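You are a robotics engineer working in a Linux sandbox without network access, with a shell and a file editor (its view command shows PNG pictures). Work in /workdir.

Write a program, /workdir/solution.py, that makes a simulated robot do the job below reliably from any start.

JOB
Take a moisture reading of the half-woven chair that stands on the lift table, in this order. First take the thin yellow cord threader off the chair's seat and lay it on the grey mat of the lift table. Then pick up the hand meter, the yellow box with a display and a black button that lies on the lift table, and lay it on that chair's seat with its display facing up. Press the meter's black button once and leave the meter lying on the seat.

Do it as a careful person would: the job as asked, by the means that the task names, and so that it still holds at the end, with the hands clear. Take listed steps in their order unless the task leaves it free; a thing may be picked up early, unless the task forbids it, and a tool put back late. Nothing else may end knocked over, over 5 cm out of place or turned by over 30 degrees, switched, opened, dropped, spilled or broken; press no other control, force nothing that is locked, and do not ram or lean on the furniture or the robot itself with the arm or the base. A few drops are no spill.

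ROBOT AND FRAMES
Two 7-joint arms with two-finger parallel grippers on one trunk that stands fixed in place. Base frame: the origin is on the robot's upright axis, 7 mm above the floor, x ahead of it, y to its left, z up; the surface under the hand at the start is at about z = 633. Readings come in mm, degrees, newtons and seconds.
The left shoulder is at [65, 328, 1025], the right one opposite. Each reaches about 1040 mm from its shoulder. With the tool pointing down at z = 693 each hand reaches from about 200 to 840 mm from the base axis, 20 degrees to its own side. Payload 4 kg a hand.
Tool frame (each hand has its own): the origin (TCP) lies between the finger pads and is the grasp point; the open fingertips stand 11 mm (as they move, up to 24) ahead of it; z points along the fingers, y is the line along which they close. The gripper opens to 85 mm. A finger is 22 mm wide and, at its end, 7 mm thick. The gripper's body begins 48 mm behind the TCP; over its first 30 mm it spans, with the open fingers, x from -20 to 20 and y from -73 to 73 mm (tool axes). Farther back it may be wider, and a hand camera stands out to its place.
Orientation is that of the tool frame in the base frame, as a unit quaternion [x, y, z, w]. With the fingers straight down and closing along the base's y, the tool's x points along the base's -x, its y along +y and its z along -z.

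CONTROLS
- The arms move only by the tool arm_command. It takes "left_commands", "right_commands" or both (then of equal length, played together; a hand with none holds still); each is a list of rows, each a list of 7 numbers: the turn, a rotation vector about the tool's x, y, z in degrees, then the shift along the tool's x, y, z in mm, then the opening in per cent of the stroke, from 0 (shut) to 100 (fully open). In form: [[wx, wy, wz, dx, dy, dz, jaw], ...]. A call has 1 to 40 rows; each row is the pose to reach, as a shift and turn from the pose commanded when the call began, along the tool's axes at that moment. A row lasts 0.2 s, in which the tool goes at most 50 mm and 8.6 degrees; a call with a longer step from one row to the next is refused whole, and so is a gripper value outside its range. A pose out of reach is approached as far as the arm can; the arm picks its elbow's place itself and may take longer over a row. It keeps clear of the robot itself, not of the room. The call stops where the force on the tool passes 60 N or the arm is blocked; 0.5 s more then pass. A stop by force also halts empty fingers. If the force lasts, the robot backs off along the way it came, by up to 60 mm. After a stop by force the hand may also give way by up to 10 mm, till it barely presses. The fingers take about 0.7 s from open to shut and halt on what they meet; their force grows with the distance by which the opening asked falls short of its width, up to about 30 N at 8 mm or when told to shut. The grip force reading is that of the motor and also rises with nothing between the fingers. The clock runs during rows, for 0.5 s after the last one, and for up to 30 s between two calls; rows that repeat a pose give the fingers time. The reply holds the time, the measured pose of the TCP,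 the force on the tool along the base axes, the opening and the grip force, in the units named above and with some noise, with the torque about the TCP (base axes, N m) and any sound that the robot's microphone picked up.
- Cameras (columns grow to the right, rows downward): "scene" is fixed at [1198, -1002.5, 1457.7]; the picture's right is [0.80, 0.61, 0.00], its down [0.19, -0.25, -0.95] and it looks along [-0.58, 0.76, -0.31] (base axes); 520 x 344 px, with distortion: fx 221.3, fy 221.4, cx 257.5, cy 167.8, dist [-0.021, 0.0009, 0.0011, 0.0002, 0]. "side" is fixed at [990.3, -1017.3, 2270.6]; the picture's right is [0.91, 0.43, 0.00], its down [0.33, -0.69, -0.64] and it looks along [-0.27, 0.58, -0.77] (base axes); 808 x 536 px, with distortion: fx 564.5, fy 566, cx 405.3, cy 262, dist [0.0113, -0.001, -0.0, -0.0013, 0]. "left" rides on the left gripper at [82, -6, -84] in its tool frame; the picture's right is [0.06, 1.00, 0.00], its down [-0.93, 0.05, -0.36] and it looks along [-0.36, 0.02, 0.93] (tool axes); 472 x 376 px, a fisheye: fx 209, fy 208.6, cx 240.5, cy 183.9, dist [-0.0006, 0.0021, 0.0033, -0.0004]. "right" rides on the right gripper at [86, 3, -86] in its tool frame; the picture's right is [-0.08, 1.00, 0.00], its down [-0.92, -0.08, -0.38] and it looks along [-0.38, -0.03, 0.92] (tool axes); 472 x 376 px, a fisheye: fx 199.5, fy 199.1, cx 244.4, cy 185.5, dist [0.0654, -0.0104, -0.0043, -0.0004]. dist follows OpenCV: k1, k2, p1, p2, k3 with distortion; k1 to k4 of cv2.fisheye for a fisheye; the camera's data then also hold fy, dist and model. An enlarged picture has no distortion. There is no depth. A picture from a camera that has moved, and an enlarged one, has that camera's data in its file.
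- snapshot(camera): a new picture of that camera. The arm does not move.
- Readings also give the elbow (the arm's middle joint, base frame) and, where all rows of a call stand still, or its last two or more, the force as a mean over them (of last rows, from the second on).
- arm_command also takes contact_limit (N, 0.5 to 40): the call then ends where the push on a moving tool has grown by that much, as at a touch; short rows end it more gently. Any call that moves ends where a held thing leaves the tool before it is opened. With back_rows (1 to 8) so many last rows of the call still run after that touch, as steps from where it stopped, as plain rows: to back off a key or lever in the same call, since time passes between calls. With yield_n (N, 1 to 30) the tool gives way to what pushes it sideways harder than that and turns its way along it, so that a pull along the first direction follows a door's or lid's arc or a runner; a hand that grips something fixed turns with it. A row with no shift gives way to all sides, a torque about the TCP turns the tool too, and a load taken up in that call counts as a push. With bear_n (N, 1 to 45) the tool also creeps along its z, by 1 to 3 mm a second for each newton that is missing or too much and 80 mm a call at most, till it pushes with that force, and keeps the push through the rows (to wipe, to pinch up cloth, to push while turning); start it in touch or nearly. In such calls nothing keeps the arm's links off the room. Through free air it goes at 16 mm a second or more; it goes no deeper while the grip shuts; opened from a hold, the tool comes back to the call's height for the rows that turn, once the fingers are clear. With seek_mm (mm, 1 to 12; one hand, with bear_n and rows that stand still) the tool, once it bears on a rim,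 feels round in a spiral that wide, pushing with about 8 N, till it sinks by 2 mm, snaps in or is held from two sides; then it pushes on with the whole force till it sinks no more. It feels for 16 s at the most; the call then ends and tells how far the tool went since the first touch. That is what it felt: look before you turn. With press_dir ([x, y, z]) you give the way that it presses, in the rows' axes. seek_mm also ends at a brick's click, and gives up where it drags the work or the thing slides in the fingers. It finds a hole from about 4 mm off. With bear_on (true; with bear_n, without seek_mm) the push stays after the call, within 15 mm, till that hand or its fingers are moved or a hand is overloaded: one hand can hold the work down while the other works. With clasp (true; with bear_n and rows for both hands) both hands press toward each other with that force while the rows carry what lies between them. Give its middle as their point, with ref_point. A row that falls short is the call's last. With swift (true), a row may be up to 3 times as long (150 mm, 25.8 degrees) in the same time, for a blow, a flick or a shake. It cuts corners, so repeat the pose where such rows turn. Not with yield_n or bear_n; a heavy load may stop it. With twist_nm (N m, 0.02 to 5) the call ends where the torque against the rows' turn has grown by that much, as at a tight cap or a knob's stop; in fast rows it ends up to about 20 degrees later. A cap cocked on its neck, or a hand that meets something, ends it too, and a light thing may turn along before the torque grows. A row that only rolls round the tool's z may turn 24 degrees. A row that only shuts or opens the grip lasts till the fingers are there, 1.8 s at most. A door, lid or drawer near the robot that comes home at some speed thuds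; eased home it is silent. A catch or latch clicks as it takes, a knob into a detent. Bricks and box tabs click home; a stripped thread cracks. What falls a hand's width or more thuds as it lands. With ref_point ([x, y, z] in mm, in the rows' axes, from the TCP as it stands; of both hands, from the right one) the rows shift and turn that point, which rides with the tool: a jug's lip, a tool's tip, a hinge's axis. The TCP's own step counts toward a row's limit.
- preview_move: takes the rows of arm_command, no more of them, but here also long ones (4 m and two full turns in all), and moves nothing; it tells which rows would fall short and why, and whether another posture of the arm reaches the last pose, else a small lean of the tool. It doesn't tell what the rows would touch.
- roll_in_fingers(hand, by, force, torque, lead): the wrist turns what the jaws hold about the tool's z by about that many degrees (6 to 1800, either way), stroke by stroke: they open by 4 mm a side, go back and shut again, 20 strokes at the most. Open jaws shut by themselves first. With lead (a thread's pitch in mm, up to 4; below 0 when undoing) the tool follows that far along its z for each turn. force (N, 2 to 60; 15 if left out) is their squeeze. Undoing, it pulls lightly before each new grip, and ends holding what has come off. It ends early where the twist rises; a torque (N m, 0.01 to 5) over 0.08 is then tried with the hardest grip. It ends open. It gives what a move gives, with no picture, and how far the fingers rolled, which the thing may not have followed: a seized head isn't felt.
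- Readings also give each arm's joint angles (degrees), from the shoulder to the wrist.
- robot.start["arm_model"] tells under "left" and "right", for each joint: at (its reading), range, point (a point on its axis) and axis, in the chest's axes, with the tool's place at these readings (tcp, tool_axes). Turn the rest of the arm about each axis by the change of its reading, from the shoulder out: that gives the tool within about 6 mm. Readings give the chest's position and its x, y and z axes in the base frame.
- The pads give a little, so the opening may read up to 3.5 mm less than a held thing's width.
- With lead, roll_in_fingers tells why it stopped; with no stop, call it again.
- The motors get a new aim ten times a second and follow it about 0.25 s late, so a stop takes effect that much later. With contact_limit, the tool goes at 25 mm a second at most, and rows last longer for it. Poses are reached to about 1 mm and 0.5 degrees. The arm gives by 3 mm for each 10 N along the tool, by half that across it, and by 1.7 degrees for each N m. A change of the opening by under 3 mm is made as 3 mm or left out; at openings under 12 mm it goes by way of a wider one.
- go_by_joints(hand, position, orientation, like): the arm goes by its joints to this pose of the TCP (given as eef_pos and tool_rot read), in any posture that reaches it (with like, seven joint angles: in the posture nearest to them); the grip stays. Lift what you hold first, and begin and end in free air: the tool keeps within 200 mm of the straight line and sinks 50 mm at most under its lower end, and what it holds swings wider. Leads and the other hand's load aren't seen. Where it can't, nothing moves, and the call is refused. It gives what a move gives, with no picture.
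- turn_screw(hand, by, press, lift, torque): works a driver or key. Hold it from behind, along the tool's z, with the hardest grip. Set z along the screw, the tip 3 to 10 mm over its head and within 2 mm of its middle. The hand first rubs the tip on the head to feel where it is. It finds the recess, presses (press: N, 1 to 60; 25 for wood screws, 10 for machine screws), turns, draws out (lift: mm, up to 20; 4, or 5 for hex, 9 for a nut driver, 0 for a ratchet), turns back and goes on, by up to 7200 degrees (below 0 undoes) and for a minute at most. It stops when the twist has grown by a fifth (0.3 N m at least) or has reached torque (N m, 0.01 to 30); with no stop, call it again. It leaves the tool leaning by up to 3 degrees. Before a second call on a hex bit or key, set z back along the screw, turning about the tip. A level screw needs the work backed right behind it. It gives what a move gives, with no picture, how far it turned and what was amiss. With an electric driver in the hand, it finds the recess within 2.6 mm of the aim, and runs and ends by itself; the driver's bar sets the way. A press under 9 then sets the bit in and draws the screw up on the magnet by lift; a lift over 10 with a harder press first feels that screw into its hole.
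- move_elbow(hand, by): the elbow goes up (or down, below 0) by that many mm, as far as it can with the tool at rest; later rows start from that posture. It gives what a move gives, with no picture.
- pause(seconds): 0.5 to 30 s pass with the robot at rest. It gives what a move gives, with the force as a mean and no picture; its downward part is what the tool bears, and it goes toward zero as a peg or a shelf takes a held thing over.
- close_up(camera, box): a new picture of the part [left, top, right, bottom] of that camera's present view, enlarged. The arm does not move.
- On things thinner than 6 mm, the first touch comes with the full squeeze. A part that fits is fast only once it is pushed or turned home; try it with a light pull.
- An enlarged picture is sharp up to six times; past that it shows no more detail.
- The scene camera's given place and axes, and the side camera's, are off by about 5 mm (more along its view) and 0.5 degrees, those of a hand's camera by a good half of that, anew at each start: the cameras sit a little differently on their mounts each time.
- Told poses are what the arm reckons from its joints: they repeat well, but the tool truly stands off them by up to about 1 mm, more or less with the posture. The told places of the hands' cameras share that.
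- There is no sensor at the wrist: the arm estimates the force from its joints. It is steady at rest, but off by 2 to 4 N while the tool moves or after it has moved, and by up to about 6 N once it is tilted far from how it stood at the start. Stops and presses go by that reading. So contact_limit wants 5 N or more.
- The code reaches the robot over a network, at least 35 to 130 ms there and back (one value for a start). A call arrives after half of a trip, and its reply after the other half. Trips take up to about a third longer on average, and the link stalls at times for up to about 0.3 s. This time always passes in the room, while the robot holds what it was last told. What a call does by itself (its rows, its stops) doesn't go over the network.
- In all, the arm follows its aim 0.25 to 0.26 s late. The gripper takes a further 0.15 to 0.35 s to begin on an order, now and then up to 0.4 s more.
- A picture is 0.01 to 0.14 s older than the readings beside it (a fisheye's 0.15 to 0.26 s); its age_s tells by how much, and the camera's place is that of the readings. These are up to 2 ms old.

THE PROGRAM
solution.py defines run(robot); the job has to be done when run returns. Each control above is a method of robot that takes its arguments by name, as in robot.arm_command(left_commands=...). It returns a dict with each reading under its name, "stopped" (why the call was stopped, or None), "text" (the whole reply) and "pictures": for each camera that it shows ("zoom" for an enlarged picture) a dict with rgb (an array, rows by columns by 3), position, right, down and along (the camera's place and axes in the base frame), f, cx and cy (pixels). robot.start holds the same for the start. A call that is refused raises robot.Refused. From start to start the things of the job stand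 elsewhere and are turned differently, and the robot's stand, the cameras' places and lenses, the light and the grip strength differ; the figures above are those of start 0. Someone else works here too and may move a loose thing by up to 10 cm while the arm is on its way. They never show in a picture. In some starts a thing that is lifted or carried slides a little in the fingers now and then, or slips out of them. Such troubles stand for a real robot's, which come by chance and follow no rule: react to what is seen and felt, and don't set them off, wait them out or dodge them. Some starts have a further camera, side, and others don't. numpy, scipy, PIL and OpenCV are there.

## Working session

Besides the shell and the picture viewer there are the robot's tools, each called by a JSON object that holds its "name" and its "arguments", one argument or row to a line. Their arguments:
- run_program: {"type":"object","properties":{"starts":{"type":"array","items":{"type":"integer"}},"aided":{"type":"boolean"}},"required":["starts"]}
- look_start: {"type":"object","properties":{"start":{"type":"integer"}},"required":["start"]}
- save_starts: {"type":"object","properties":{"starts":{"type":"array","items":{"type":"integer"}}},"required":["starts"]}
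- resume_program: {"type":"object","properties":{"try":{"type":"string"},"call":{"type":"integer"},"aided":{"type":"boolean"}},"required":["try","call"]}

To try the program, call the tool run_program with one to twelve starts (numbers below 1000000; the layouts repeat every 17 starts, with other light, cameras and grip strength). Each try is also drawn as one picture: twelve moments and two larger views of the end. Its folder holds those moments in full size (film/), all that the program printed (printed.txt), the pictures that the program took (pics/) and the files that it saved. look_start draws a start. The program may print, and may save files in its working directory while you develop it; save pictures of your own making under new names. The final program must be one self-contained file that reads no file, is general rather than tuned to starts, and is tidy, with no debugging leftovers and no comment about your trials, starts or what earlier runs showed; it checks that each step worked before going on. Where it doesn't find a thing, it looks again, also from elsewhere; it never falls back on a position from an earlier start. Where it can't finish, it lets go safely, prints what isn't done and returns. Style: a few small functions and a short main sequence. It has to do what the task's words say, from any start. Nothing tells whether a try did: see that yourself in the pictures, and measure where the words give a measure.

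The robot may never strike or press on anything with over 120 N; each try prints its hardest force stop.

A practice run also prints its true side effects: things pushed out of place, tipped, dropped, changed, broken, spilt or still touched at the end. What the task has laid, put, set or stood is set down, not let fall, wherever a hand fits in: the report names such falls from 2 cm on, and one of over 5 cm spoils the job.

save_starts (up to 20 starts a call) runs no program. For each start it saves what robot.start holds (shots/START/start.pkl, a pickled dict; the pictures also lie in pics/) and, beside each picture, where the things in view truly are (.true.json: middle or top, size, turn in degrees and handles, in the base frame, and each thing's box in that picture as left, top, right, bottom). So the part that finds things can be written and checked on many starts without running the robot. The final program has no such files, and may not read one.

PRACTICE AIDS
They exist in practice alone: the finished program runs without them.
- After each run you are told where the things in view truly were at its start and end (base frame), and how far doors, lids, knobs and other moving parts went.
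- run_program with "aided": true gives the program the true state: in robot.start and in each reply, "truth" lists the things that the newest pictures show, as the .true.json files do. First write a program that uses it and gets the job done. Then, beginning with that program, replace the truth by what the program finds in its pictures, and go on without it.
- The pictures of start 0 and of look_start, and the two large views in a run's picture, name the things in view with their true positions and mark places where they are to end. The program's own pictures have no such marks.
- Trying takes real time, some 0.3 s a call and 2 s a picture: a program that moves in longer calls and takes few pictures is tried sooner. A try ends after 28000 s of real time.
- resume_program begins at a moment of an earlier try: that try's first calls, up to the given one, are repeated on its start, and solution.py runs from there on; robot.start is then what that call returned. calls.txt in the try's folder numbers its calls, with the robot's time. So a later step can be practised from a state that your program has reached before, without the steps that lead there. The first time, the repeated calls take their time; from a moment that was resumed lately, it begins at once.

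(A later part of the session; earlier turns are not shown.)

{"name": "run_program", "arguments": {
  "starts": [9,4,15,16,20,26],
  "aided": true
}}

```text
start 9: the program ran to its end; ended at 142 s after 101 calls; force stops 0; side effects: none; picture: runs/011_start9/film.png
truly, at the start (base frame, mm): cord threader middle [813.0, -231.0, 1090.0], turned -120.0 degrees; lift table mat top [605.0, -147.0, 642.0], turned -134.0 degrees; moisture meter middle [526.0, -545.0, 655.0], turned 37.0 degrees; half-woven chair middle [677.0, -200.0, 1037.0], turned -131.0 degrees; moisture meter read button middle [536.0, -559.0, 674.0], slid to -0.0 (shut 0.0, open 4.0); dark tie cord middle [382.0, -383.0, 796.0]
truly, at the end (base frame, mm): cord threader middle [457.0, -359.0, 649.0], turned -92.0 degrees; lift table mat top [605.0, -147.0, 642.0], turned -134.0 degrees; moisture meter middle [603.0, -268.0, 1094.0], turned -41.0 degrees; half-woven chair middle [677.0, -200.0, 1037.0], turned -131.0 degrees; moisture meter read button middle [592.0, -280.0, 1113.0], slid to -0.0 (shut 0.0, open 4.0)
truly, parts that move: moisture meter read button slides from 0 (shut) to 4 (open) mm: -0 at the start, -0 to 4 on the way, -0 at the end; blue pliers handle turns from 0 (shut) to 110 (open) degrees: 62 at the start, 62 to 62 on the way, 62 at the end; air stapler trigger slides from 0 (shut) to 6 (open) mm: -0 at the start, -0 to -0 on the way, -0 at the end; lift table platform slides from -200 (shut) to 120 (open) mm: -0 at the start, -0 to -0 on the way, -0 at the end; lift table outer arms turns from -30 (shut) to 25 (open) degrees: -0 at the start, -0 to -0 on the way, -0 at the end; lift table inner arms turns from -60 (shut) to 50 (open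) degrees: -0 at the start, -0 to -0 on the way, -0 at the end; lift table pump pedal turns from 0 (shut) to 30 (open) degrees: -0 at the start, -0 to -0 on the way, -0 at the end

start 4: the program ran to its end; ended at 126 s after 94 calls; force stops 0; side effects: none; picture: runs/011_start4/film.png
truly, at the start (base frame, mm): cord threader middle [828.0, -177.0, 1092.0], turned -122.0 degrees; lift table mat top [622.0, -88.0, 644.0], turned -135.0 degrees; moisture meter middle [551.0, -455.0, 657.0], turned -133.0 degrees; half-woven chair middle [693.0, -142.0, 1039.0], turned -133.0 degrees; moisture meter read button middle [539.0, -443.0, 675.0], slid to -0.0 (shut 0.0, open 4.0); dark tie cord middle [393.0, -317.0, 798.0]
truly, at the end (base frame, mm): cord threader middle [492.0, -302.0, 651.0], turned -52.0 degrees; lift table mat top [622.0, -88.0, 644.0], turned -135.0 degrees; moisture meter middle [606.0, -218.0, 1096.0], turned 137.0 degrees; half-woven chair middle [693.0, -142.0, 1039.0], turned -133.0 degrees; moisture meter read button middle [618.0, -206.0, 1114.0], slid to -0.0 (shut 0.0, open 4.0)
truly, parts that move: moisture meter read button slides from 0 (shut) to 4 (open) mm: -0 at the start, -0 to 4 on the way, -0 at the end; blue pliers handle turns from 0 (shut) to 110 (open) degrees: 62 at the start, 62 to 62 on the way, 62 at the end; air stapler trigger slides from 0 (shut) to 6 (open) mm: -0 at the start, -0 to -0 on the way, -0 at the end; lift table platform slides from -200 (shut) to 120 (open) mm: -0 at the start, -0 to -0 on the way, -0 at the end; lift table outer arms turns from -30 (shut) to 25 (open) degrees: -0 at the start, -0 to -0 on the way, -0 at the end; lift table inner arms turns from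 -60 (shut) to 50 (open) degrees: -0 at the start, -0 to -0 on the way, -0 at the end

start 15: the program ran to its end; ended at 134 s after 98 calls; force stops 0; side effects: none; picture: runs/011_start15/film.png
truly, at the start (base frame, mm): cord threader middle [810.0, -346.0, 1080.0], turned -125.0 degrees; lift table mat top [609.0, -244.0, 632.0], turned -139.0 degrees; moisture meter middle [457.0, -602.0, 645.0], turned 130.0 degrees; half-woven chair middle [677.0, -303.0, 1027.0], turned -136.0 degrees; moisture meter read button middle [470.0, -591.0, 663.0], slid to -0.0 (shut 0.0, open 4.0); dark tie cord middle [368.0, -460.0, 786.0]
truly, at the end (base frame, mm): cord threader middle [473.0, -470.0, 639.0], turned -57.0 degrees; lift table mat top [609.0, -244.0, 632.0], turned -139.0 degrees; moisture meter middle [583.0, -376.0, 1084.0], turned 134.0 degrees; half-woven chair middle [677.0, -303.0, 1027.0], turned -136.0 degrees; moisture meter read button middle [595.0, -364.0, 1102.0], slid to -0.0 (shut 0.0, open 4.0)
truly, parts that move: moisture meter read button slides from 0 (shut) to 4 (open) mm: -0 at the start, -0 to 4 on the way, -0 at the end; blue pliers handle turns from 0 (shut) to 110 (open) degrees: 62 at the start, 62 to 62 on the way, 62 at the end; air stapler trigger slides from 0 (shut) to 6 (open) mm: -0 at the start, -0 to -0 on the way, -0 at the end; lift table platform slides from -200 (shut) to 120 (open) mm: -0 at the start, -0 to -0 on the way, -0 at the end; lift table outer arms turns from -30 (shut) to 25 (open) degrees: -0 at the start, -0 to -0 on the way, -0 at the end; lift table pump pedal turns from 0 (shut) to 30 (open) degrees: -0 at the start, -0 to -0 on the way, -0 at the end

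start 16: the program ran to its end; ended at 164 s after 123 calls; force stops 0; side effects: none; picture: runs/011_start16/film.png
truly, at the start (base frame, mm): cord threader middle [819.0, -247.0, 1083.0], turned -121.0 degrees; lift table mat top [611.0, -161.0, 634.0], turned -134.0 degrees; moisture meter middle [526.0, -574.0, 647.0], turned 50.0 degrees; half-woven chair middle [683.0, -214.0, 1029.0], turned -132.0 degrees; moisture meter read button middle [539.0, -585.0, 665.0], slid to -0.0 (shut 0.0, open 4.0); dark tie cord middle [386.0, -394.0, 788.0]
truly, at the end (base frame, mm): cord threader middle [483.0, -369.0, 642.0], turned -52.0 degrees; lift table mat top [611.0, -161.0, 634.0], turned -134.0 degrees; moisture meter middle [610.0, -282.0, 1086.0], turned -42.0 degrees; half-woven chair middle [683.0, -214.0, 1029.0], turned -132.0 degrees; moisture meter read button middle [599.0, -295.0, 1104.0], slid to -0.0 (shut 0.0, open 4.0)
truly, parts that move: moisture meter read button slides from 0 (shut) to 4 (open) mm: -0 at the start, -0 to 4 on the way, -0 at the end; blue pliers handle turns from 0 (shut) to 110 (open) degrees: 62 at the start, 62 to 62 on the way, 62 at the end; air stapler trigger slides from 0 (shut) to 6 (open) mm: -0 at the start, -0 to -0 on the way, -0 at the end; lift table platform slides from -200 (shut) to 120 (open) mm: -0 at the start, -0 to -0 on the way, -0 at the end; lift table outer arms turns from -30 (shut) to 25 (open) degrees: -0 at the start, -0 to -0 on the way, -0 at the end; lift table inner arms turns from -60 (shut) to 50 (open) degrees: -0 at the start, -0 to -0 on the way, -0 at the end; lift table pump pedal turns from 0 (shut) to 30 (open) degrees: -0 at the start, -0 to -0 on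 the way, -0 at the end

start 20: the program ran to its end; ended at 138 s after 97 calls; force stops 0; side effects: none; picture: runs/011_start20/film.png
truly, at the start (base frame, mm): cord threader middle [879.0, 434.0, 1097.0], turned -161.0 degrees; lift table mat top [778.0, 635.0, 649.0], turned -175.0 degrees; moisture meter middle [452.0, 398.0, 662.0], turned 10.0 degrees; half-woven chair middle [797.0, 548.0, 1044.0], turned -173.0 degrees; moisture meter read button middle [455.0, 381.0, 680.0], slid to -0.0 (shut 0.0, open 4.0); dark tie cord middle [455.0, 605.0, 803.0]
truly, at the end (base frame, mm): cord threader middle [545.0, 554.0, 656.0], turned -96.0 degrees; lift table mat top [778.0, 635.0, 649.0], turned -175.0 degrees; moisture meter middle [682.0, 541.0, 1101.0], turned 98.0 degrees; half-woven chair middle [797.0, 548.0, 1044.0], turned -173.0 degrees; moisture meter read button middle [699.0, 543.0, 1119.0], slid to -0.0 (shut 0.0, open 4.0)
truly, parts that move: moisture meter read button slides from 0 (shut) to 4 (open) mm: -0 at the start, -0 to 3.8 on the way, -0 at the end; blue pliers handle turns from 0 (shut) to 110 (open) degrees: 62 at the start, 62 to 62 on the way, 62 at the end; air stapler trigger slides from 0 (shut) to 6 (open) mm: -0 at the start, -0 to -0 on the way, -0 at the end; lift table platform slides from -200 (shut) to 120 (open) mm: -0 at the start, -0 to -0 on the way, -0 at the end; lift table outer arms turns from -30 (shut) to 25 (open) degrees: -0 at the start, -0 to -0 on the way, -0 at the end; lift table inner arms turns from -60 (shut) to 50 (open) degrees: -0 at the start, -0 to -0 on the way, -0 at the end; lift table pump pedal turns from 0 (shut) to 30 (open) degrees: -0 at the start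, -0 to -0 on the way, -0 at the end

start 26: the program ran to its end; ended at 155 s after 112 calls; force stops 0; side effects: none; picture: runs/011_start26/film.png
truly, at the start (base frame, mm): cord threader middle [813.0, -231.0, 1090.0], turned -120.0 degrees; lift table mat top [605.0, -147.0, 642.0], turned -134.0 degrees; moisture meter middle [526.0, -545.0, 655.0], turned 37.0 degrees; half-woven chair middle [677.0, -200.0, 1037.0], turned -131.0 degrees; moisture meter read button middle [536.0, -559.0, 674.0], slid to -0.0 (shut 0.0, open 4.0); dark tie cord middle [382.0, -383.0, 796.0]
truly, at the end (base frame, mm): cord threader middle [474.0, -369.0, 649.0], turned -43.0 degrees; lift table mat top [605.0, -147.0, 642.0], turned -134.0 degrees; moisture meter middle [604.0, -266.0, 1094.0], turned -41.0 degrees; half-woven chair middle [677.0, -200.0, 1037.0], turned -131.0 degrees; moisture meter read button middle [592.0, -279.0, 1113.0], slid to -0.0 (shut 0.0, open 4.0)
truly, parts that move: moisture meter read button slides from 0 (shut) to 4 (open) mm: -0 at the start, -0 to 4 on the way, -0 at the end; blue pliers handle turns from 0 (shut) to 110 (open) degrees: 62 at the start, 62 to 62 on the way, 62 at the end; air stapler trigger slides from 0 (shut) to 6 (open) mm: -0 at the start, -0 to -0 on the way, -0 at the end; lift table platform slides from -200 (shut) to 120 (open) mm: -0 at the start, -0 to -0 on the way, -0 at the end; lift table outer arms turns from -30 (shut) to 25 (open) degrees: -0 at the start, -0 to -0 on the way, -0 at the end; lift table pump pedal turns from 0 (shut) to 30 (open) degrees: -0 at the start, -0 to -0 on the way, -0 at the end
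```

```bash
cd /workdir/dev && cat build.sh brief.sh && wc -l parts/* && cat parts/a_head.py parts/b_see.py
```

```text
#!/bin/bash
# usage: build.sh aid|dev|final
cd /workdir/dev/parts
case $1 in
 aid) cat a_head.py b_see.py c_arm.py d_job.py y_aid.py z_log.py;;
 dev) cat a_head.py b_see.py c_arm.py d_job.py z_log.py;;
 final) cat a_head.py b_see.py c_arm.py d_job.py;;
esac > ${2:-/workdir/solution.py}
#!/bin/bash
for d in "$@"; do echo "== $d"; grep -v " view " $d/log.txt | grep "fit \|true \|TROUBLE\|stopped\|heard\|^chair\|REFUSED\|Not done\|^pressed" | sed 's/q=\[[^]]*\]//;s/cpu=[0-9.]* //;s/stopped in row \([0-9]*\) ([a-z]* hand): the force on the tool changed.*/touch/;s/  */ /g;s/cord threader/thr/;s/ zoom//' | cut -c1-${W:-170}; done
  148 parts/a_head.py
  161 parts/b_see.py
  223 parts/c_arm.py
  206 parts/d_job.py
    9 parts/y_aid.py
   69 parts/z_log.py
  816 total
"""Takes a moisture reading of the half-woven chair on the lift table.

Places are in mm in the chair's frame, which is found anew by the cameras: the origin lies
on the mat under the chair, x points to the table's end with the tools, y to the backrest
and z up. Poses are 4 x 4 matrices; most functions also take whole stacks of them.
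"""
from collections import namedtuple
from contextlib import contextmanager, suppress

import cv2
import numpy as np
from numpy.linalg import inv, norm
from scipy.spatial.transform import Rotation

RNG = np.random.default_rng(0)


def both_sides(rods):
    return np.vstack([rods, np.multiply(rods, [-1, 1, 1, -1, 1, 1, 1])])


# Rods are (one end, other end, radius); balls are (middle, radius).
BARE_WOOD = both_sides([
    (225, -194, 30, 226, -194, 350, 16), (178, 132, 30, 178, 132, 400, 15.5),  # legs
    (180, 144, 520, 184, 186, 730, 15), (221, -170, 301, 181, 105, 300, 8.5),  # post, rung
    (200, -172, 160, 25, -31, 158, 10.5), (150, 108, 160, 25, 11, 159, 10.5),  # cross
    (5, -194, 421, 55, -194, 421, 12), (5, 131, 428, 55, 131, 428, 13),  # seat rails
    (206, -62, 437, 192, 45, 437, 12), (160, 180, 712, 10, 200, 716, 36),  # side rail, crest
    (160, 153, 547, 85, 165, 547, 12), (75, 166, 547, 10, 169, 547, 12)])  # back rail
FURNITURE = np.vstack([both_sides([
    (226, -194, 0, 226, -194, 428, 25), (178, 132, 0, 178, 132, 460, 18),
    (178, 132, 460, 186, 195, 770, 20), (224, -190, 300, 180, 130, 300, 16),
    (226, -194, 160, -178, 132, 160, 13), (220, -190, 434, 182, 130, 434, 20),
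    (226, -194, 421, 0, -194, 421, 19), (178, 131, 428, 0, 131, 428, 19),
    (160, -175, 410, 140, 110, 410, 30), (100, -175, 410, 90, 110, 410, 30),
    (30, -175, 410, 30, 110, 410, 30), (178, 150, 547, 0, 170, 547, 14),
    (182, 165, 600, 0, 180, 600, 14), (182, 172, 650, 0, 188, 650, 14),
    (185, 180, 700, 0, 196, 700, 14), (185, 188, 740, 0, 205, 760, 16)]),
    (437, -78, 15, 235, -121, 299, 3),  # tie cord
    (235, 255, 15, 390, 245, 15, 22), (235, 330, 20, 400, 320, 20, 28),  # stapler
    (920, -150, 190, 920, -900, 190, 80)])  # workbench
TRUNK = np.array([(110, -420, 712, 110, 420, 712, 42), (0, -420, 690, 0, 420, 690, 70),
                  (-50, 0, 700, -50, 0, 1600, 45), (0, -50, 1580, 0, 50, 1580, 90)])
HAND = np.array([(0, 45, -62, 27), (0, -45, -62, 27), (0, 0, -110, 41), (0, 0, -160, 39),
                 (0, 0, -210, 40), (0, 0, -260, 48), (84, 0, -98, 21), (-32, 0, -100, 24),
                 (55, 26, -153, 24), (55, -26, -153, 24)])
FINGERS = np.array([(0, 45, -12, 25), (0, -45, -12, 25), (0, 0, 5, 22)])

# A level is (height, lowest x and y, highest x and y).
SEAT = (440, (-250, -220), (250, 170))
TABLE = (0, (-60, -255), (455, 350))
MAT = (0, (130, -230), (400, 235))
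MAT_FRONT = (0, (190, -205), (380, 25))
WOVEN_BAND = (110, -11, 438.6)
# A lookout is (place to look at, distance).
LOOKOUTS = np.array([(20, 20, 440, 300), (300, 0, 0, 540), (-100, 0, 440, 300),
                     (330, 170, 0, 320), (300, -130, 0, 320), (130, -20, 0, 330)])

# A thing's x runs along it and its y is gripped. Patches make up its look from above:
# (x, z, half length, half width, half height, weight), negative for a spot in the yellow.
Thing = namedtuple('Thing', 'name width height areas patches balls')
THREADER = Thing('cord threader', 22, 12, (200, 2800),
                 np.array([(0, 0, 20, 11, 3, 1), (50, 0, 30, 2.5, 0, 1)]),  # handle, shank
                 np.array([(0, 0, 0, 20), (30, 0, 0, 12), (70, 0, 0, 12)]))
METER = Thing('meter', 50, 26, (1200, 14000),
              np.array([(0, 0, 59, 24.5, 8, 3), (30, 13, 11, 19, 0, -1),  # box, display
                        (-10.5, 18, 8, 8, 4, -1)]),  # button
              np.array([(-38, 0, 0, 28), (0, 0, 0, 28), (42, 0, 0, 28)]))
BUTTON = (-10.5, 0, 23)


class Trouble(Exception):
    """A step did not work."""


# ---------------------------------------------------------------- geometry

def unit(vectors):
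    return vectors / (norm(vectors, axis=-1, keepdims=True) + 1e-9)


def heading(vectors):
    return np.degrees(np.arctan2(vectors[..., 1], vectors[..., 0]))


def grid(*ranges):
    return np.stack(np.meshgrid(*ranges), -1).reshape(-1, len(ranges)).astype(float)


def shift(x=0, y=0, z=0):
    at = np.stack(np.broadcast_arrays(x, y, z), -1)
    pose = np.tile(np.eye(4), at.shape[:-1] + (1, 1))
    pose[..., :3, 3] = at
    return pose


HOVER = shift(z=28)


def turn(axis, degrees):
    i, j = {'x': (1, 2), 'y': (2, 0), 'z': (0, 1)}[axis]
    pose, angle = shift(np.zeros_like(degrees)), np.radians(degrees)
    pose[..., i, i] = pose[..., j, j] = np.cos(angle)
    pose[..., j, i], pose[..., i, j] = np.sin(angle), -np.sin(angle)
    return pose


def posed(values):
    """The pose of x, y, z, yaw and, where given, pitch and roll."""
    pose = shift(*values.T[:3])
    for axis, degrees in zip('zyx', values.T[3:]):
        pose = pose @ turn(axis, degrees)
    return pose


def rotated(pose, vectors):
    return vectors @ np.swapaxes(pose[..., :3, :3], -1, -2)


def moved(pose, points):
    return rotated(pose, np.atleast_2d(points)) + pose[..., None, :3, 3]


def rod_distance(points, rods):
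    flat, rods = np.float32(points).reshape(-1, 3), np.float32(rods)
    end, span = rods[:, :3], rods[:, 3:6] - rods[:, :3]
    along, length = flat @ span.T - (end * span).sum(1), (span ** 2).sum(1)
    share = np.clip(along / length, 0, 1)
    square = ((flat ** 2).sum(1)[:, None] - 2 * flat @ end.T + (end ** 2).sum(1)
              + share * (share * length - 2 * along))
    return (np.sqrt(np.abs(square)) - rods[:, 6]).min(1).reshape(points.shape[:-1])


def depth_inside(level, points):
    return np.minimum(points[..., :2] - level[1], level[2] - points[..., :2]).min(-1)


def improve(score, pool, spread, rounds, keep=12, brood=120):
    """Breeds the best rows of the pool, ever more finely; gives the best and its score."""
    marks = score(pool)
    for scale in np.geomspace(1, 0.06, rounds):
        best = np.argsort(-marks)[:keep]
        pool, marks = pool[best], marks[best]
        a, b, c = pool[RNG.integers(len(pool), size=(3, brood))]
        young = a + (b - c) * RNG.random((brood, 1)) + RNG.normal(size=a.shape) * spread * scale
        pool, marks = np.vstack([pool, young]), np.r_[marks, score(young)]
    return pool[marks.argmax()], marks.max()


# ---------------------------------------------------------------- pictures

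def camera_pose(picture):
    axes = [picture[key] for key in ('right', 'down', 'along', 'position')]
    return np.vstack([np.transpose(axes), (0, 0, 0, 1)])


def in_frame(picture, frame=np.eye(4)):
    return dict(picture, pose=inv(frame) @ camera_pose(picture))


def project(picture, points):
    pose = picture['pose']
    x, y, z = np.moveaxis((points - pose[:3, 3]) @ pose[:3, :3], -1, 0)
    off_axis = np.hypot(x, y) + 1e-9
    if picture.get('model') == 'fisheye':
        radius, terms = np.arctan2(off_axis, np.maximum(z, 0)), picture['dist']
    else:
        radius, terms = off_axis / np.maximum(z, 1e-3), picture.get('dist', ())[:2]
    scale = radius * np.polyval([*terms[::-1], 1], np.minimum(radius, 1.8) ** 2) / off_axis
    return np.stack([picture['cx'] + picture['f'] * x * scale,
                     picture['cy'] + picture.get('fy', picture['f']) * y * scale], -1)


def sample(image, pixels):
    return cv2.remap(image, np.float32(pixels), None, cv2.INTER_LINEAR)


def cells(level, size):
    """The places of a level's cells, laid out like the pixels of a picture."""
    height, low, high = level
    x, y = np.meshgrid(*(np.arange(a, b, size) for a, b in zip(low, high)))
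    return np.dstack([x, y, np.full(x.shape, height + 6.0)])


def edge_map(picture, blur_mm):
    """For each pixel: the direction of an edge (its angle doubled) and a warm tint."""
    light = cv2.GaussianBlur(np.log(np.float32(picture['rgb']) + 15), (0, 0), 0.8)
    dx, dy = cv2.Sobel(light, -1, 1, 0) / 8, cv2.Sobel(light, -1, 0, 1) / 8
    xx, yy, xy = (dx * dx).sum(2), (dy * dy).sum(2), (dx * dy).sum(2)
    warm = np.clip(4 * (light[..., 0] - light[..., 2]), 0, 1)
    layers = np.dstack([(yy - xx) / (xx + yy + 0.01), -2 * xy / (xx + yy + 0.01), warm])
    distance = 600 if picture.get('model') == 'fisheye' else 1300
    return cv2.GaussianBlur(layers, (0, 0), max(0.5, blur_mm * picture['f'] / distance))


def chair_scorer(pictures, blur_mm):
    """Rates rows of x, y, z, yaw (base frame) by the edges along the chair's bare wood."""
    rods = [np.linspace(rod, rod[[3, 4, 5, 3, 4, 5, 6]] + np.r_[0, 0, 0, rod[3:6] - rod[:3], 0],
                        2 + int(norm(rod[3:6] - rod[:3]) / (15 + 3 * blur_mm)))
            for rod in BARE_WOOD]
    rods = np.vstack(rods)
    maps = [(in_frame(picture), edge_map(picture, blur_mm)) for picture in pictures]

    def match(picture, edges, chairs):
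        points, along = moved(chairs, rods[:, :3]), rotated(chairs, unit(rods[:, 3:6] - rods[:, :3]))
        across = unit(np.cross(points - picture['position'], along)) * rods[:, 6:]
        middle = project(picture, points)
        side, ahead = (project(picture, points + way) - middle for way in (across, along))
        angle = 2 * np.arctan2(ahead[..., 1], ahead[..., 0])
        seen = sample(edges, middle + side) + sample(edges, middle - side)
        aligned = seen[..., 0] * np.cos(angle) + seen[..., 1] * np.sin(angle)
        return (aligned * (0.3 + sample(edges, middle)[..., 2])).mean(1)

    return lambda pool: np.concatenate([
        np.mean([match(*pair, posed(part)) for pair in maps], 0)
        for part in np.array_split(pool, len(pool) // 1000 + 1)])


def find_chair(pictures):
    """Searches all the space before the robot; gives x, y, z, yaw and how well they fit."""
    pool = grid(range(300, 1150, 40), range(-800, 801, 40), [640], range(0, 360, 12))
    for blur_mm, keep, brood in ((20, 800, 12), (10, 200, 20), (6, 40, 40)):
        best = pool[np.argsort(-chair_scorer(pictures, blur_mm)(pool))[:keep]]
        scatter = RNG.normal(size=(keep * brood, 4)) * blur_mm * [0.7, 0.7, 0.4, 0.2]
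        pool = np.vstack([best, np.repeat(best, brood, 0) + scatter])
    return improve(chair_scorer(pictures, 3), pool, [5, 5, 5, 1], 10)


def refit_chair(pictures, guess):
    for blur_mm in (6, 2):
        spread = np.multiply(blur_mm, [1.3, 1.3, 1.3, 0.2])
        guess, _ = improve(chair_scorer(pictures, blur_mm), guess[None], spread, 14)
    return guess


def yellow_map(picture, place):
    """For each pixel: how surely it shows a yellow thing; what is washed out counts half."""
    def square(mm):
        pixels = int(mm * picture['f'] / norm(picture['pose'][:3, 3] - place))
        return np.ones((pixels | 1, pixels | 1))

    rgb = cv2.GaussianBlur(np.float32(picture['rgb']), (0, 0), 0.7)
    lime = np.log(rgb + 15) @ np.float32([-1.4, 2.4, -1])
    lime -= np.median(lime)
    share = lime / np.maximum(0.4, cv2.dilate(lime, square(26)))
    glare = cv2.morphologyEx(rgb[..., 1], cv2.MORPH_OPEN, square(8)) > 215
    return np.clip(4 * share - 1.2, np.float32(0.5) * glare, 1)


def contrasts(picture, yellow, thing, pool):
    """For rows of x, y, z, yaw and size: how much yellower each patch is than its border."""
    poses, patches = posed(pool[:, :4]), thing.patches[:, None] * pool[:, 4, None, None, None]
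    eye = moved(inv(poses), picture['pose'][:3, 3])[:, None]
    outline = patches[..., 2:4] + patches[..., 4:5] * np.abs(eye[..., :2] / eye[..., 2:])
    depth = np.linspace(0, 1, 160)[:, None]
    sides, quarters = np.abs(depth * 98.27 % 1 - [0, 1]), np.tile(grid((-1, 1), (-1, 1)), (40, 1))

    def share(halves):
        x, y = np.moveaxis(np.minimum(halves, halves.sum(-1, keepdims=True) * sides) * quarters, -1, 0)
        dots = np.stack(np.broadcast_arrays(patches[..., 0] + x, y, patches[..., 1]), -1)
        pixels = project(picture, moved(poses, dots.reshape(len(pool), -1, 3)))
        return sample(yellow, pixels).reshape(x.shape).mean(2)

    return share(outline * depth ** 0.3) - share(outline + 7 * depth)


def fit_thing(picture, thing, pool):
    """Improves rows of x, y, z, yaw and size; gives the best and how plain its patches are."""
    yellow, weights = yellow_map(picture, pool[:, :3].mean(0)), thing.patches[:, 5]

    def score(rows):
        odd_size = np.maximum(0, np.abs(rows[:, 4] - 1) - 0.1)
        return contrasts(picture, yellow, thing, rows) @ unit(weights) - 3 * odd_size

    best, _ = improve(score, pool, [4, 4, 0, 5, 0.03], 12)
    return best, contrasts(picture, yellow, thing, best[None])[0] * np.sign(weights)


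def guesses(picture, thing, level):
    """Rows of x, y, z, yaw and size that lay the thing over the yellow blobs of a level."""
    places = cells(level, 2)
    yellow = sample(yellow_map(picture, places.mean((0, 1))), project(picture, places))
    _, blobs = cv2.connectedComponents(np.uint8(yellow > 0.6))
    pool = np.empty((0, 5))
    for label, area in enumerate(4 * np.bincount(blobs.ravel())):
        if thing.areas[0] < area < thing.areas[1]:
            here, there = RNG.choice(places[blobs == label], (2, 1000))
            middles = here.mean(0) + (here - here.mean(0)) * RNG.random((1000, 1))
            middles[:, 2] = level[0] + thing.height / 2
            pool = np.vstack([pool, np.c_[middles, heading(there - here), np.ones(1000)]])
    return pool


def display(picture, meter):
    """The meter's display, laid flat."""
    places = moved(meter, cells((METER.height / 2 - 6, (18, -20), (42, 20)), 0.5))
    return sample(picture['rgb'], project(picture, places))[..., 1]


def clutter_map(picture):
    """Gives a function that tells for places on the mat how much lies on and near them."""
    rgb = cv2.GaussianBlur(sample(np.float32(picture['rgb']), project(picture, cells(MAT, 1))), (0, 0), 1)
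    light = np.log(cv2.morphologyEx(rgb, cv2.MORPH_CLOSE, np.ones((9, 9))) + 10)
    grey = light.mean(2)
    tint = light - grey[..., None]
    contrast = grey - cv2.medianBlur(np.uint8(45 * grey), 81) / 45
    taken = (norm(tint - np.median(tint, (0, 1)), axis=2) > 0.15) | (contrast > 0.23) | (contrast < -0.35)
    clutter = cv2.GaussianBlur(np.float32(taken), (0, 0), 5)
    return lambda points: sample(clutter, points[..., :2] - MAT[1])
```

```bash
cd /workdir/dev && cat parts/c_arm.py
```

```text
# ---------------------------------------------------------------- the arm

def links(start, side, chair, joints):
    """For rows of joint angles: the joints' places, their axes and the tool's pose."""
    model = start['arm_model'][side]
    chest, tool = shift(*start['chest position']), shift(*model['tcp'])
    chest[:3, :3], tool[:3, :3] = np.transpose(start['chest axes']), np.transpose(model['tool_axes'])
    link = np.tile(inv(chair) @ chest, (len(joints), 1, 1))
    places, axes = [], []
    for point, axis, angle in zip(model['point'], unit(np.array(model['axis'])),
                                  np.radians(joints - model['at']).T[..., None, None]):
        places.append(moved(link, point)[:, 0])
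        axes.append(rotated(link, axis))
        twist = np.zeros((4, 4))
        twist[:3] = np.c_[np.cross(np.eye(3), axis), np.cross(point, axis)]
        link = link @ (np.eye(4) + np.sin(angle) * twist + (1 - np.cos(angle)) * (twist @ twist))
    return np.stack(places, 1), np.stack(axes, 1), link @ tool


class Arm:
    """The working arm: its readings, its plain moves and its camera."""

    def __init__(self, robot, side, chair):
        self.robot, self.side, self.chair = robot, side, chair
        self.reply, self.opening, self.picture = robot.start, 85, None
        self.grip, self.load = None, np.empty((0, 4))
        self.low, self.high = np.transpose(robot.start['arm_model'][side]['range'])
        self.low[[3, 5]] = 0  # elbow and wrist stay bent one way

    def read(self, name):
        return np.array(self.reply[f'{self.side}_{name}'])

    def tool(self):
        pose = shift(*self.read('eef_pos'))
        pose[:3, :3] = Rotation.from_quat(self.read('tool_rot')).as_matrix()
        return inv(self.chair) @ pose

    def links(self, joints):
        return links(self.robot.start, self.side, self.chair, joints)

    def holds(self):
        return self.opening == 0 and self.read('finger_gap') > 2

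    def command(self, steps, **options):
        rows = np.c_[steps, np.full(len(steps), self.opening / 0.85)].round(3).tolist()
        self.reply = self.robot.arm_command(**{f'{self.side}_commands': rows}, **options)

    def jaws(self, opening):
        if opening != self.opening:
            self.opening = min(opening, 85)
            self.command(np.zeros((2, 6)))

    def glide(self, goal, speed=100, **options):
        """Goes straight toward the goal; gives how far from it the tool has ended."""
        step = inv(self.tool()) @ goal
        spin = Rotation.from_matrix(step[:3, :3]).as_rotvec(degrees=True)
        count = min(40, 1 + int(max(norm(spin) / 6, norm(step[:3, 3]) / (0.2 * speed))))
        self.command(np.linspace(0, np.r_[spin, step[:3, 3]], count + 1)[1:], **options)
        return norm((self.tool() - goal)[:3, 3])

    def line(self, goal):
        if self.glide(goal, 70) > 8 or self.reply['stopped']:
            raise Trouble(self.reply['stopped'] or 'the hand fell short of its goal')

    def sink(self, goal):
        """Goes slowly toward the goal; tells whether it met something on the way."""
        self.glide(goal, 10, contact_limit=6)
        return bool(self.reply['stopped'])

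    def swing(self, joints):
        now = self.read('joint angles')
        pieces = 1 + int((np.abs(joints - now) / [45, 45, 45, 45, 60, 45, 100]).max())
        for posture in np.linspace(now, joints, pieces + 1)[1:]:
            pose = self.chair @ self.links(posture[None])[2][0]
            self.reply = self.robot.go_by_joints(
                hand=self.side, position=pose[:3, 3].tolist(), like=posture.tolist(),
                orientation=Rotation.from_matrix(pose[:3, :3]).as_quat().tolist())
            if self.reply['stopped']:
                raise Trouble(self.reply['stopped'])

    def snapshot(self):
        return in_frame(self.robot.snapshot(camera=self.side)['pictures'][self.side], self.chair)

    def close_up(self, view, place, radius):
        """Enlarges the part of the present view that shows a ball round the place."""
        rim = project(view, place + radius * unit(grid(*[(-1, 0, 1)] * 3)))
        low, high = np.clip([rim.min(0), rim.max(0)], 0, view['rgb'].shape[1::-1]).astype(int)
        reply = self.robot.close_up(camera=self.side, box=[*low.tolist(), *high.tolist()])
        self.picture = in_frame(reply['pictures']['zoom'], self.chair)
        return self.picture


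# ---------------------------------------------------------------- planning

def solve(arm, goals, joints, rounds=30):
    """Inverse kinematics from the given angles; tells which of the goals were reached."""
    for _ in range(rounds):
        places, axes, tool = arm.links(joints)
        error = np.c_[(goals - tool)[:, :3, 3] / 300,
                      np.cross(tool[:, :3, :3], goals[:, :3, :3], axis=1).sum(2) / 2]
        slope = np.dstack([np.cross(axes, tool[:, None, :3, 3] - places) / 300, axes])
        step = slope @ np.linalg.solve(np.swapaxes(slope, 1, 2) @ slope + 0.002 * np.eye(6),
                                       error[..., None])
        step = np.degrees(step[..., 0] / np.maximum(1, 2 * np.abs(step).max(1)))
        joints = np.clip(joints + step, arm.low + 4, arm.high - 4)
    return joints, (norm(error, axis=1) < 0.005) & (np.abs(goals - tool)[:, :3, :3].max((1, 2)) < 0.1)


def obstacles(arm):
    """Rods for the furniture, the robot's trunk and its resting arm."""
    start, other = arm.robot.start, {'left': 'right', 'right': 'left'}[arm.side]
    places, _, tool = links(start, other, arm.chair, np.array([start[f'{other}_joint angles']]))
    resting = np.vstack([places[0, [1, 3, 5]], tool[0, :3, 3]])
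    trunk = moved(inv(arm.chair), TRUNK[:, :6].reshape(-1, 3)).reshape(-1, 6)
    return np.vstack([FURNITURE, np.c_[trunk, TRUNK[:, 6]],
                      np.c_[resting[:-1], resting[1:], (70, 70, 100)]])


def clearance(arm, joints, balls=HAND):
    """The least gap between the arm, with these balls on its tool, and all around it."""
    places, _, tool = arm.links(joints)
    limbs = [np.linspace(places[:, a], places[:, b], 6, axis=1)[:, 1:] for a, b in ((1, 3), (3, 5))]
    points = np.hstack([*limbs, moved(tool, balls[:, :3])])
    radii = np.r_[70, 70, 70, 75, 90, 75, 65, 60, 60, 65, balls[:, 3]]
    return (np.minimum(rod_distance(points, obstacles(arm)), points[..., 2] - 25) - radii).min(1)


def postures(arm, stations, tries):
    """For each list of poses, to be passed in a row: angles for its first, and their strain."""
    goals = np.repeat(stations, tries, 0)
    now = arm.read('joint angles')
    joints = now + RNG.normal(size=(len(goals), 7)) * [40, 25, 50, 15, 60, 40, 110]
    strain = np.zeros(len(goals))
    for index in reversed(range(goals.shape[1])):
        live = np.isfinite(strain)
        if live.any():
            joints[live], reached = solve(arm, goals[live, index], joints[live], 12 if strain.any() else 30)
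            room = clearance(arm, joints[live])
            slack = np.minimum(joints[live] - arm.low - [0, 0, 0, 15, 0, 0, 0], arm.high - joints[live])
            cost = np.maximum(0, 25 - room) / 5 + np.maximum(0, 18 - slack).sum(1) / 8
            strain[live] = np.where(reached & (room > 0), np.maximum(strain[live], cost), np.inf)
    strain += norm((joints - now) * [1, 1, 1, 1, 1, 1, 0.4], axis=1) / 90
    best = strain.reshape(-1, tries).argmin(1) + tries * np.arange(len(stations))
    return joints[best], strain[best]


def route(arm, goal):
    """Postures to pass so that arm and load keep clear, with the hand over the table."""
    now = arm.read('joint angles')
    balls = np.vstack([HAND, FINGERS] + [arm.load] * bool(arm.holds()))

    def corners(vias):
        inner = np.clip(vias.reshape(-1, 2, 7), arm.low + 3, arm.high - 3)
        return np.insert(inner, [0, 2], [now, goal], axis=1)

    def steps(vias, count):
        ends = corners(vias)
        return np.linspace(ends[:, :-1], ends[:, 1:], 2 * count + 1, axis=2)[:, :, 1::2].reshape(-1, 7)

    def score(vias):
        joints = steps(vias, 10)
        hand = arm.links(joints)[2][:, :3, 3]
        risk = (np.maximum(0, 45 - clearance(arm, joints, balls)) ** 2
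                + np.maximum(0, 30 - depth_inside(TABLE, hand)) ** 2 / 20)
        travel = norm(np.diff(hand.reshape(len(vias), -1, 3), axis=1), axis=2).sum(1)
        legs = norm(np.diff(corners(vias), axis=1), axis=2)
        return -(risk.reshape(len(vias), 3, -1).mean(2) * legs).sum(1) / 150 - travel / 10 - norm(legs, axis=1)

    direct = np.linspace(now, goal, 4)[1:3].reshape(1, 14)
    at_ends = clearance(arm, np.array([now, goal]), balls).min() - 3
    if (clearance(arm, steps(direct, 50), balls).min() > min(45, at_ends)
            and np.abs(goal - now)[:6].max() < 35):
        return [goal]
    for spread in (12, 25, 45):
        vias, _ = improve(score, direct, spread, 16, keep=8, brood=60)
        if clearance(arm, steps(vias, 50), balls).min() > min(15, at_ends):
            return corners(vias)[0, 1:]
    return None


def reach(arm, stations, costs=0):
    """Takes the arm to the first pose of the handiest list of poses; gives that list's index."""
    joints, strain = postures(arm, stations, int(np.clip(3000 // len(stations), 6, 60)))
    total = strain + costs
    for index in np.argsort(total)[:min(5, np.isfinite(total).sum())]:
        way = route(arm, joints[index])
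        if way is not None:
            for posture in way:
                arm.swing(posture)
            return index
    raise Trouble('the arm has no clear way there')


def approach(tools):
    """For poses of the tool at work: where it waits, where it sinks from, and they."""
    return np.stack([shift(z=40) @ tools @ shift(z=-45), HOVER @ tools, tools], -3)


@contextmanager
def visit(arm, tools, costs):
    """Brings the hand near the handiest pose, gives its index, and afterwards draws back."""
    index = reach(arm, approach(tools), costs)
    wait, hover, _ = approach(tools[index])
    try:
        yield index
    finally:
        arm.glide(shift(z=max(0, (hover - arm.tool())[2, 3])) @ arm.tool(), 50)
        arm.glide(wait)


def look_at(arm, lookout):
    """Takes a picture of a place, from any side where nothing is in the way."""
    *place, distance = lookout
    yaw, tilt, roll = RNG.uniform((0, 0, 0), (360, 45, 360), (200, 3)).T
    cameras = (shift(*place) @ turn('z', yaw) @ turn('y', 180 + tilt) @ turn('z', roll)
               @ shift(z=-distance))
    sight = np.linspace(cameras[:, :3, 3], place, 20, axis=1)[:, :-4]
    hidden = np.maximum(0, 35 - rod_distance(sight, FURNITURE).min(1))
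    tools = cameras @ turn('y', 12) @ shift(-84, 0, 85)
    reach(arm, tools[:, None], tilt / 20 + hidden / 10)
    return arm.snapshot()
```

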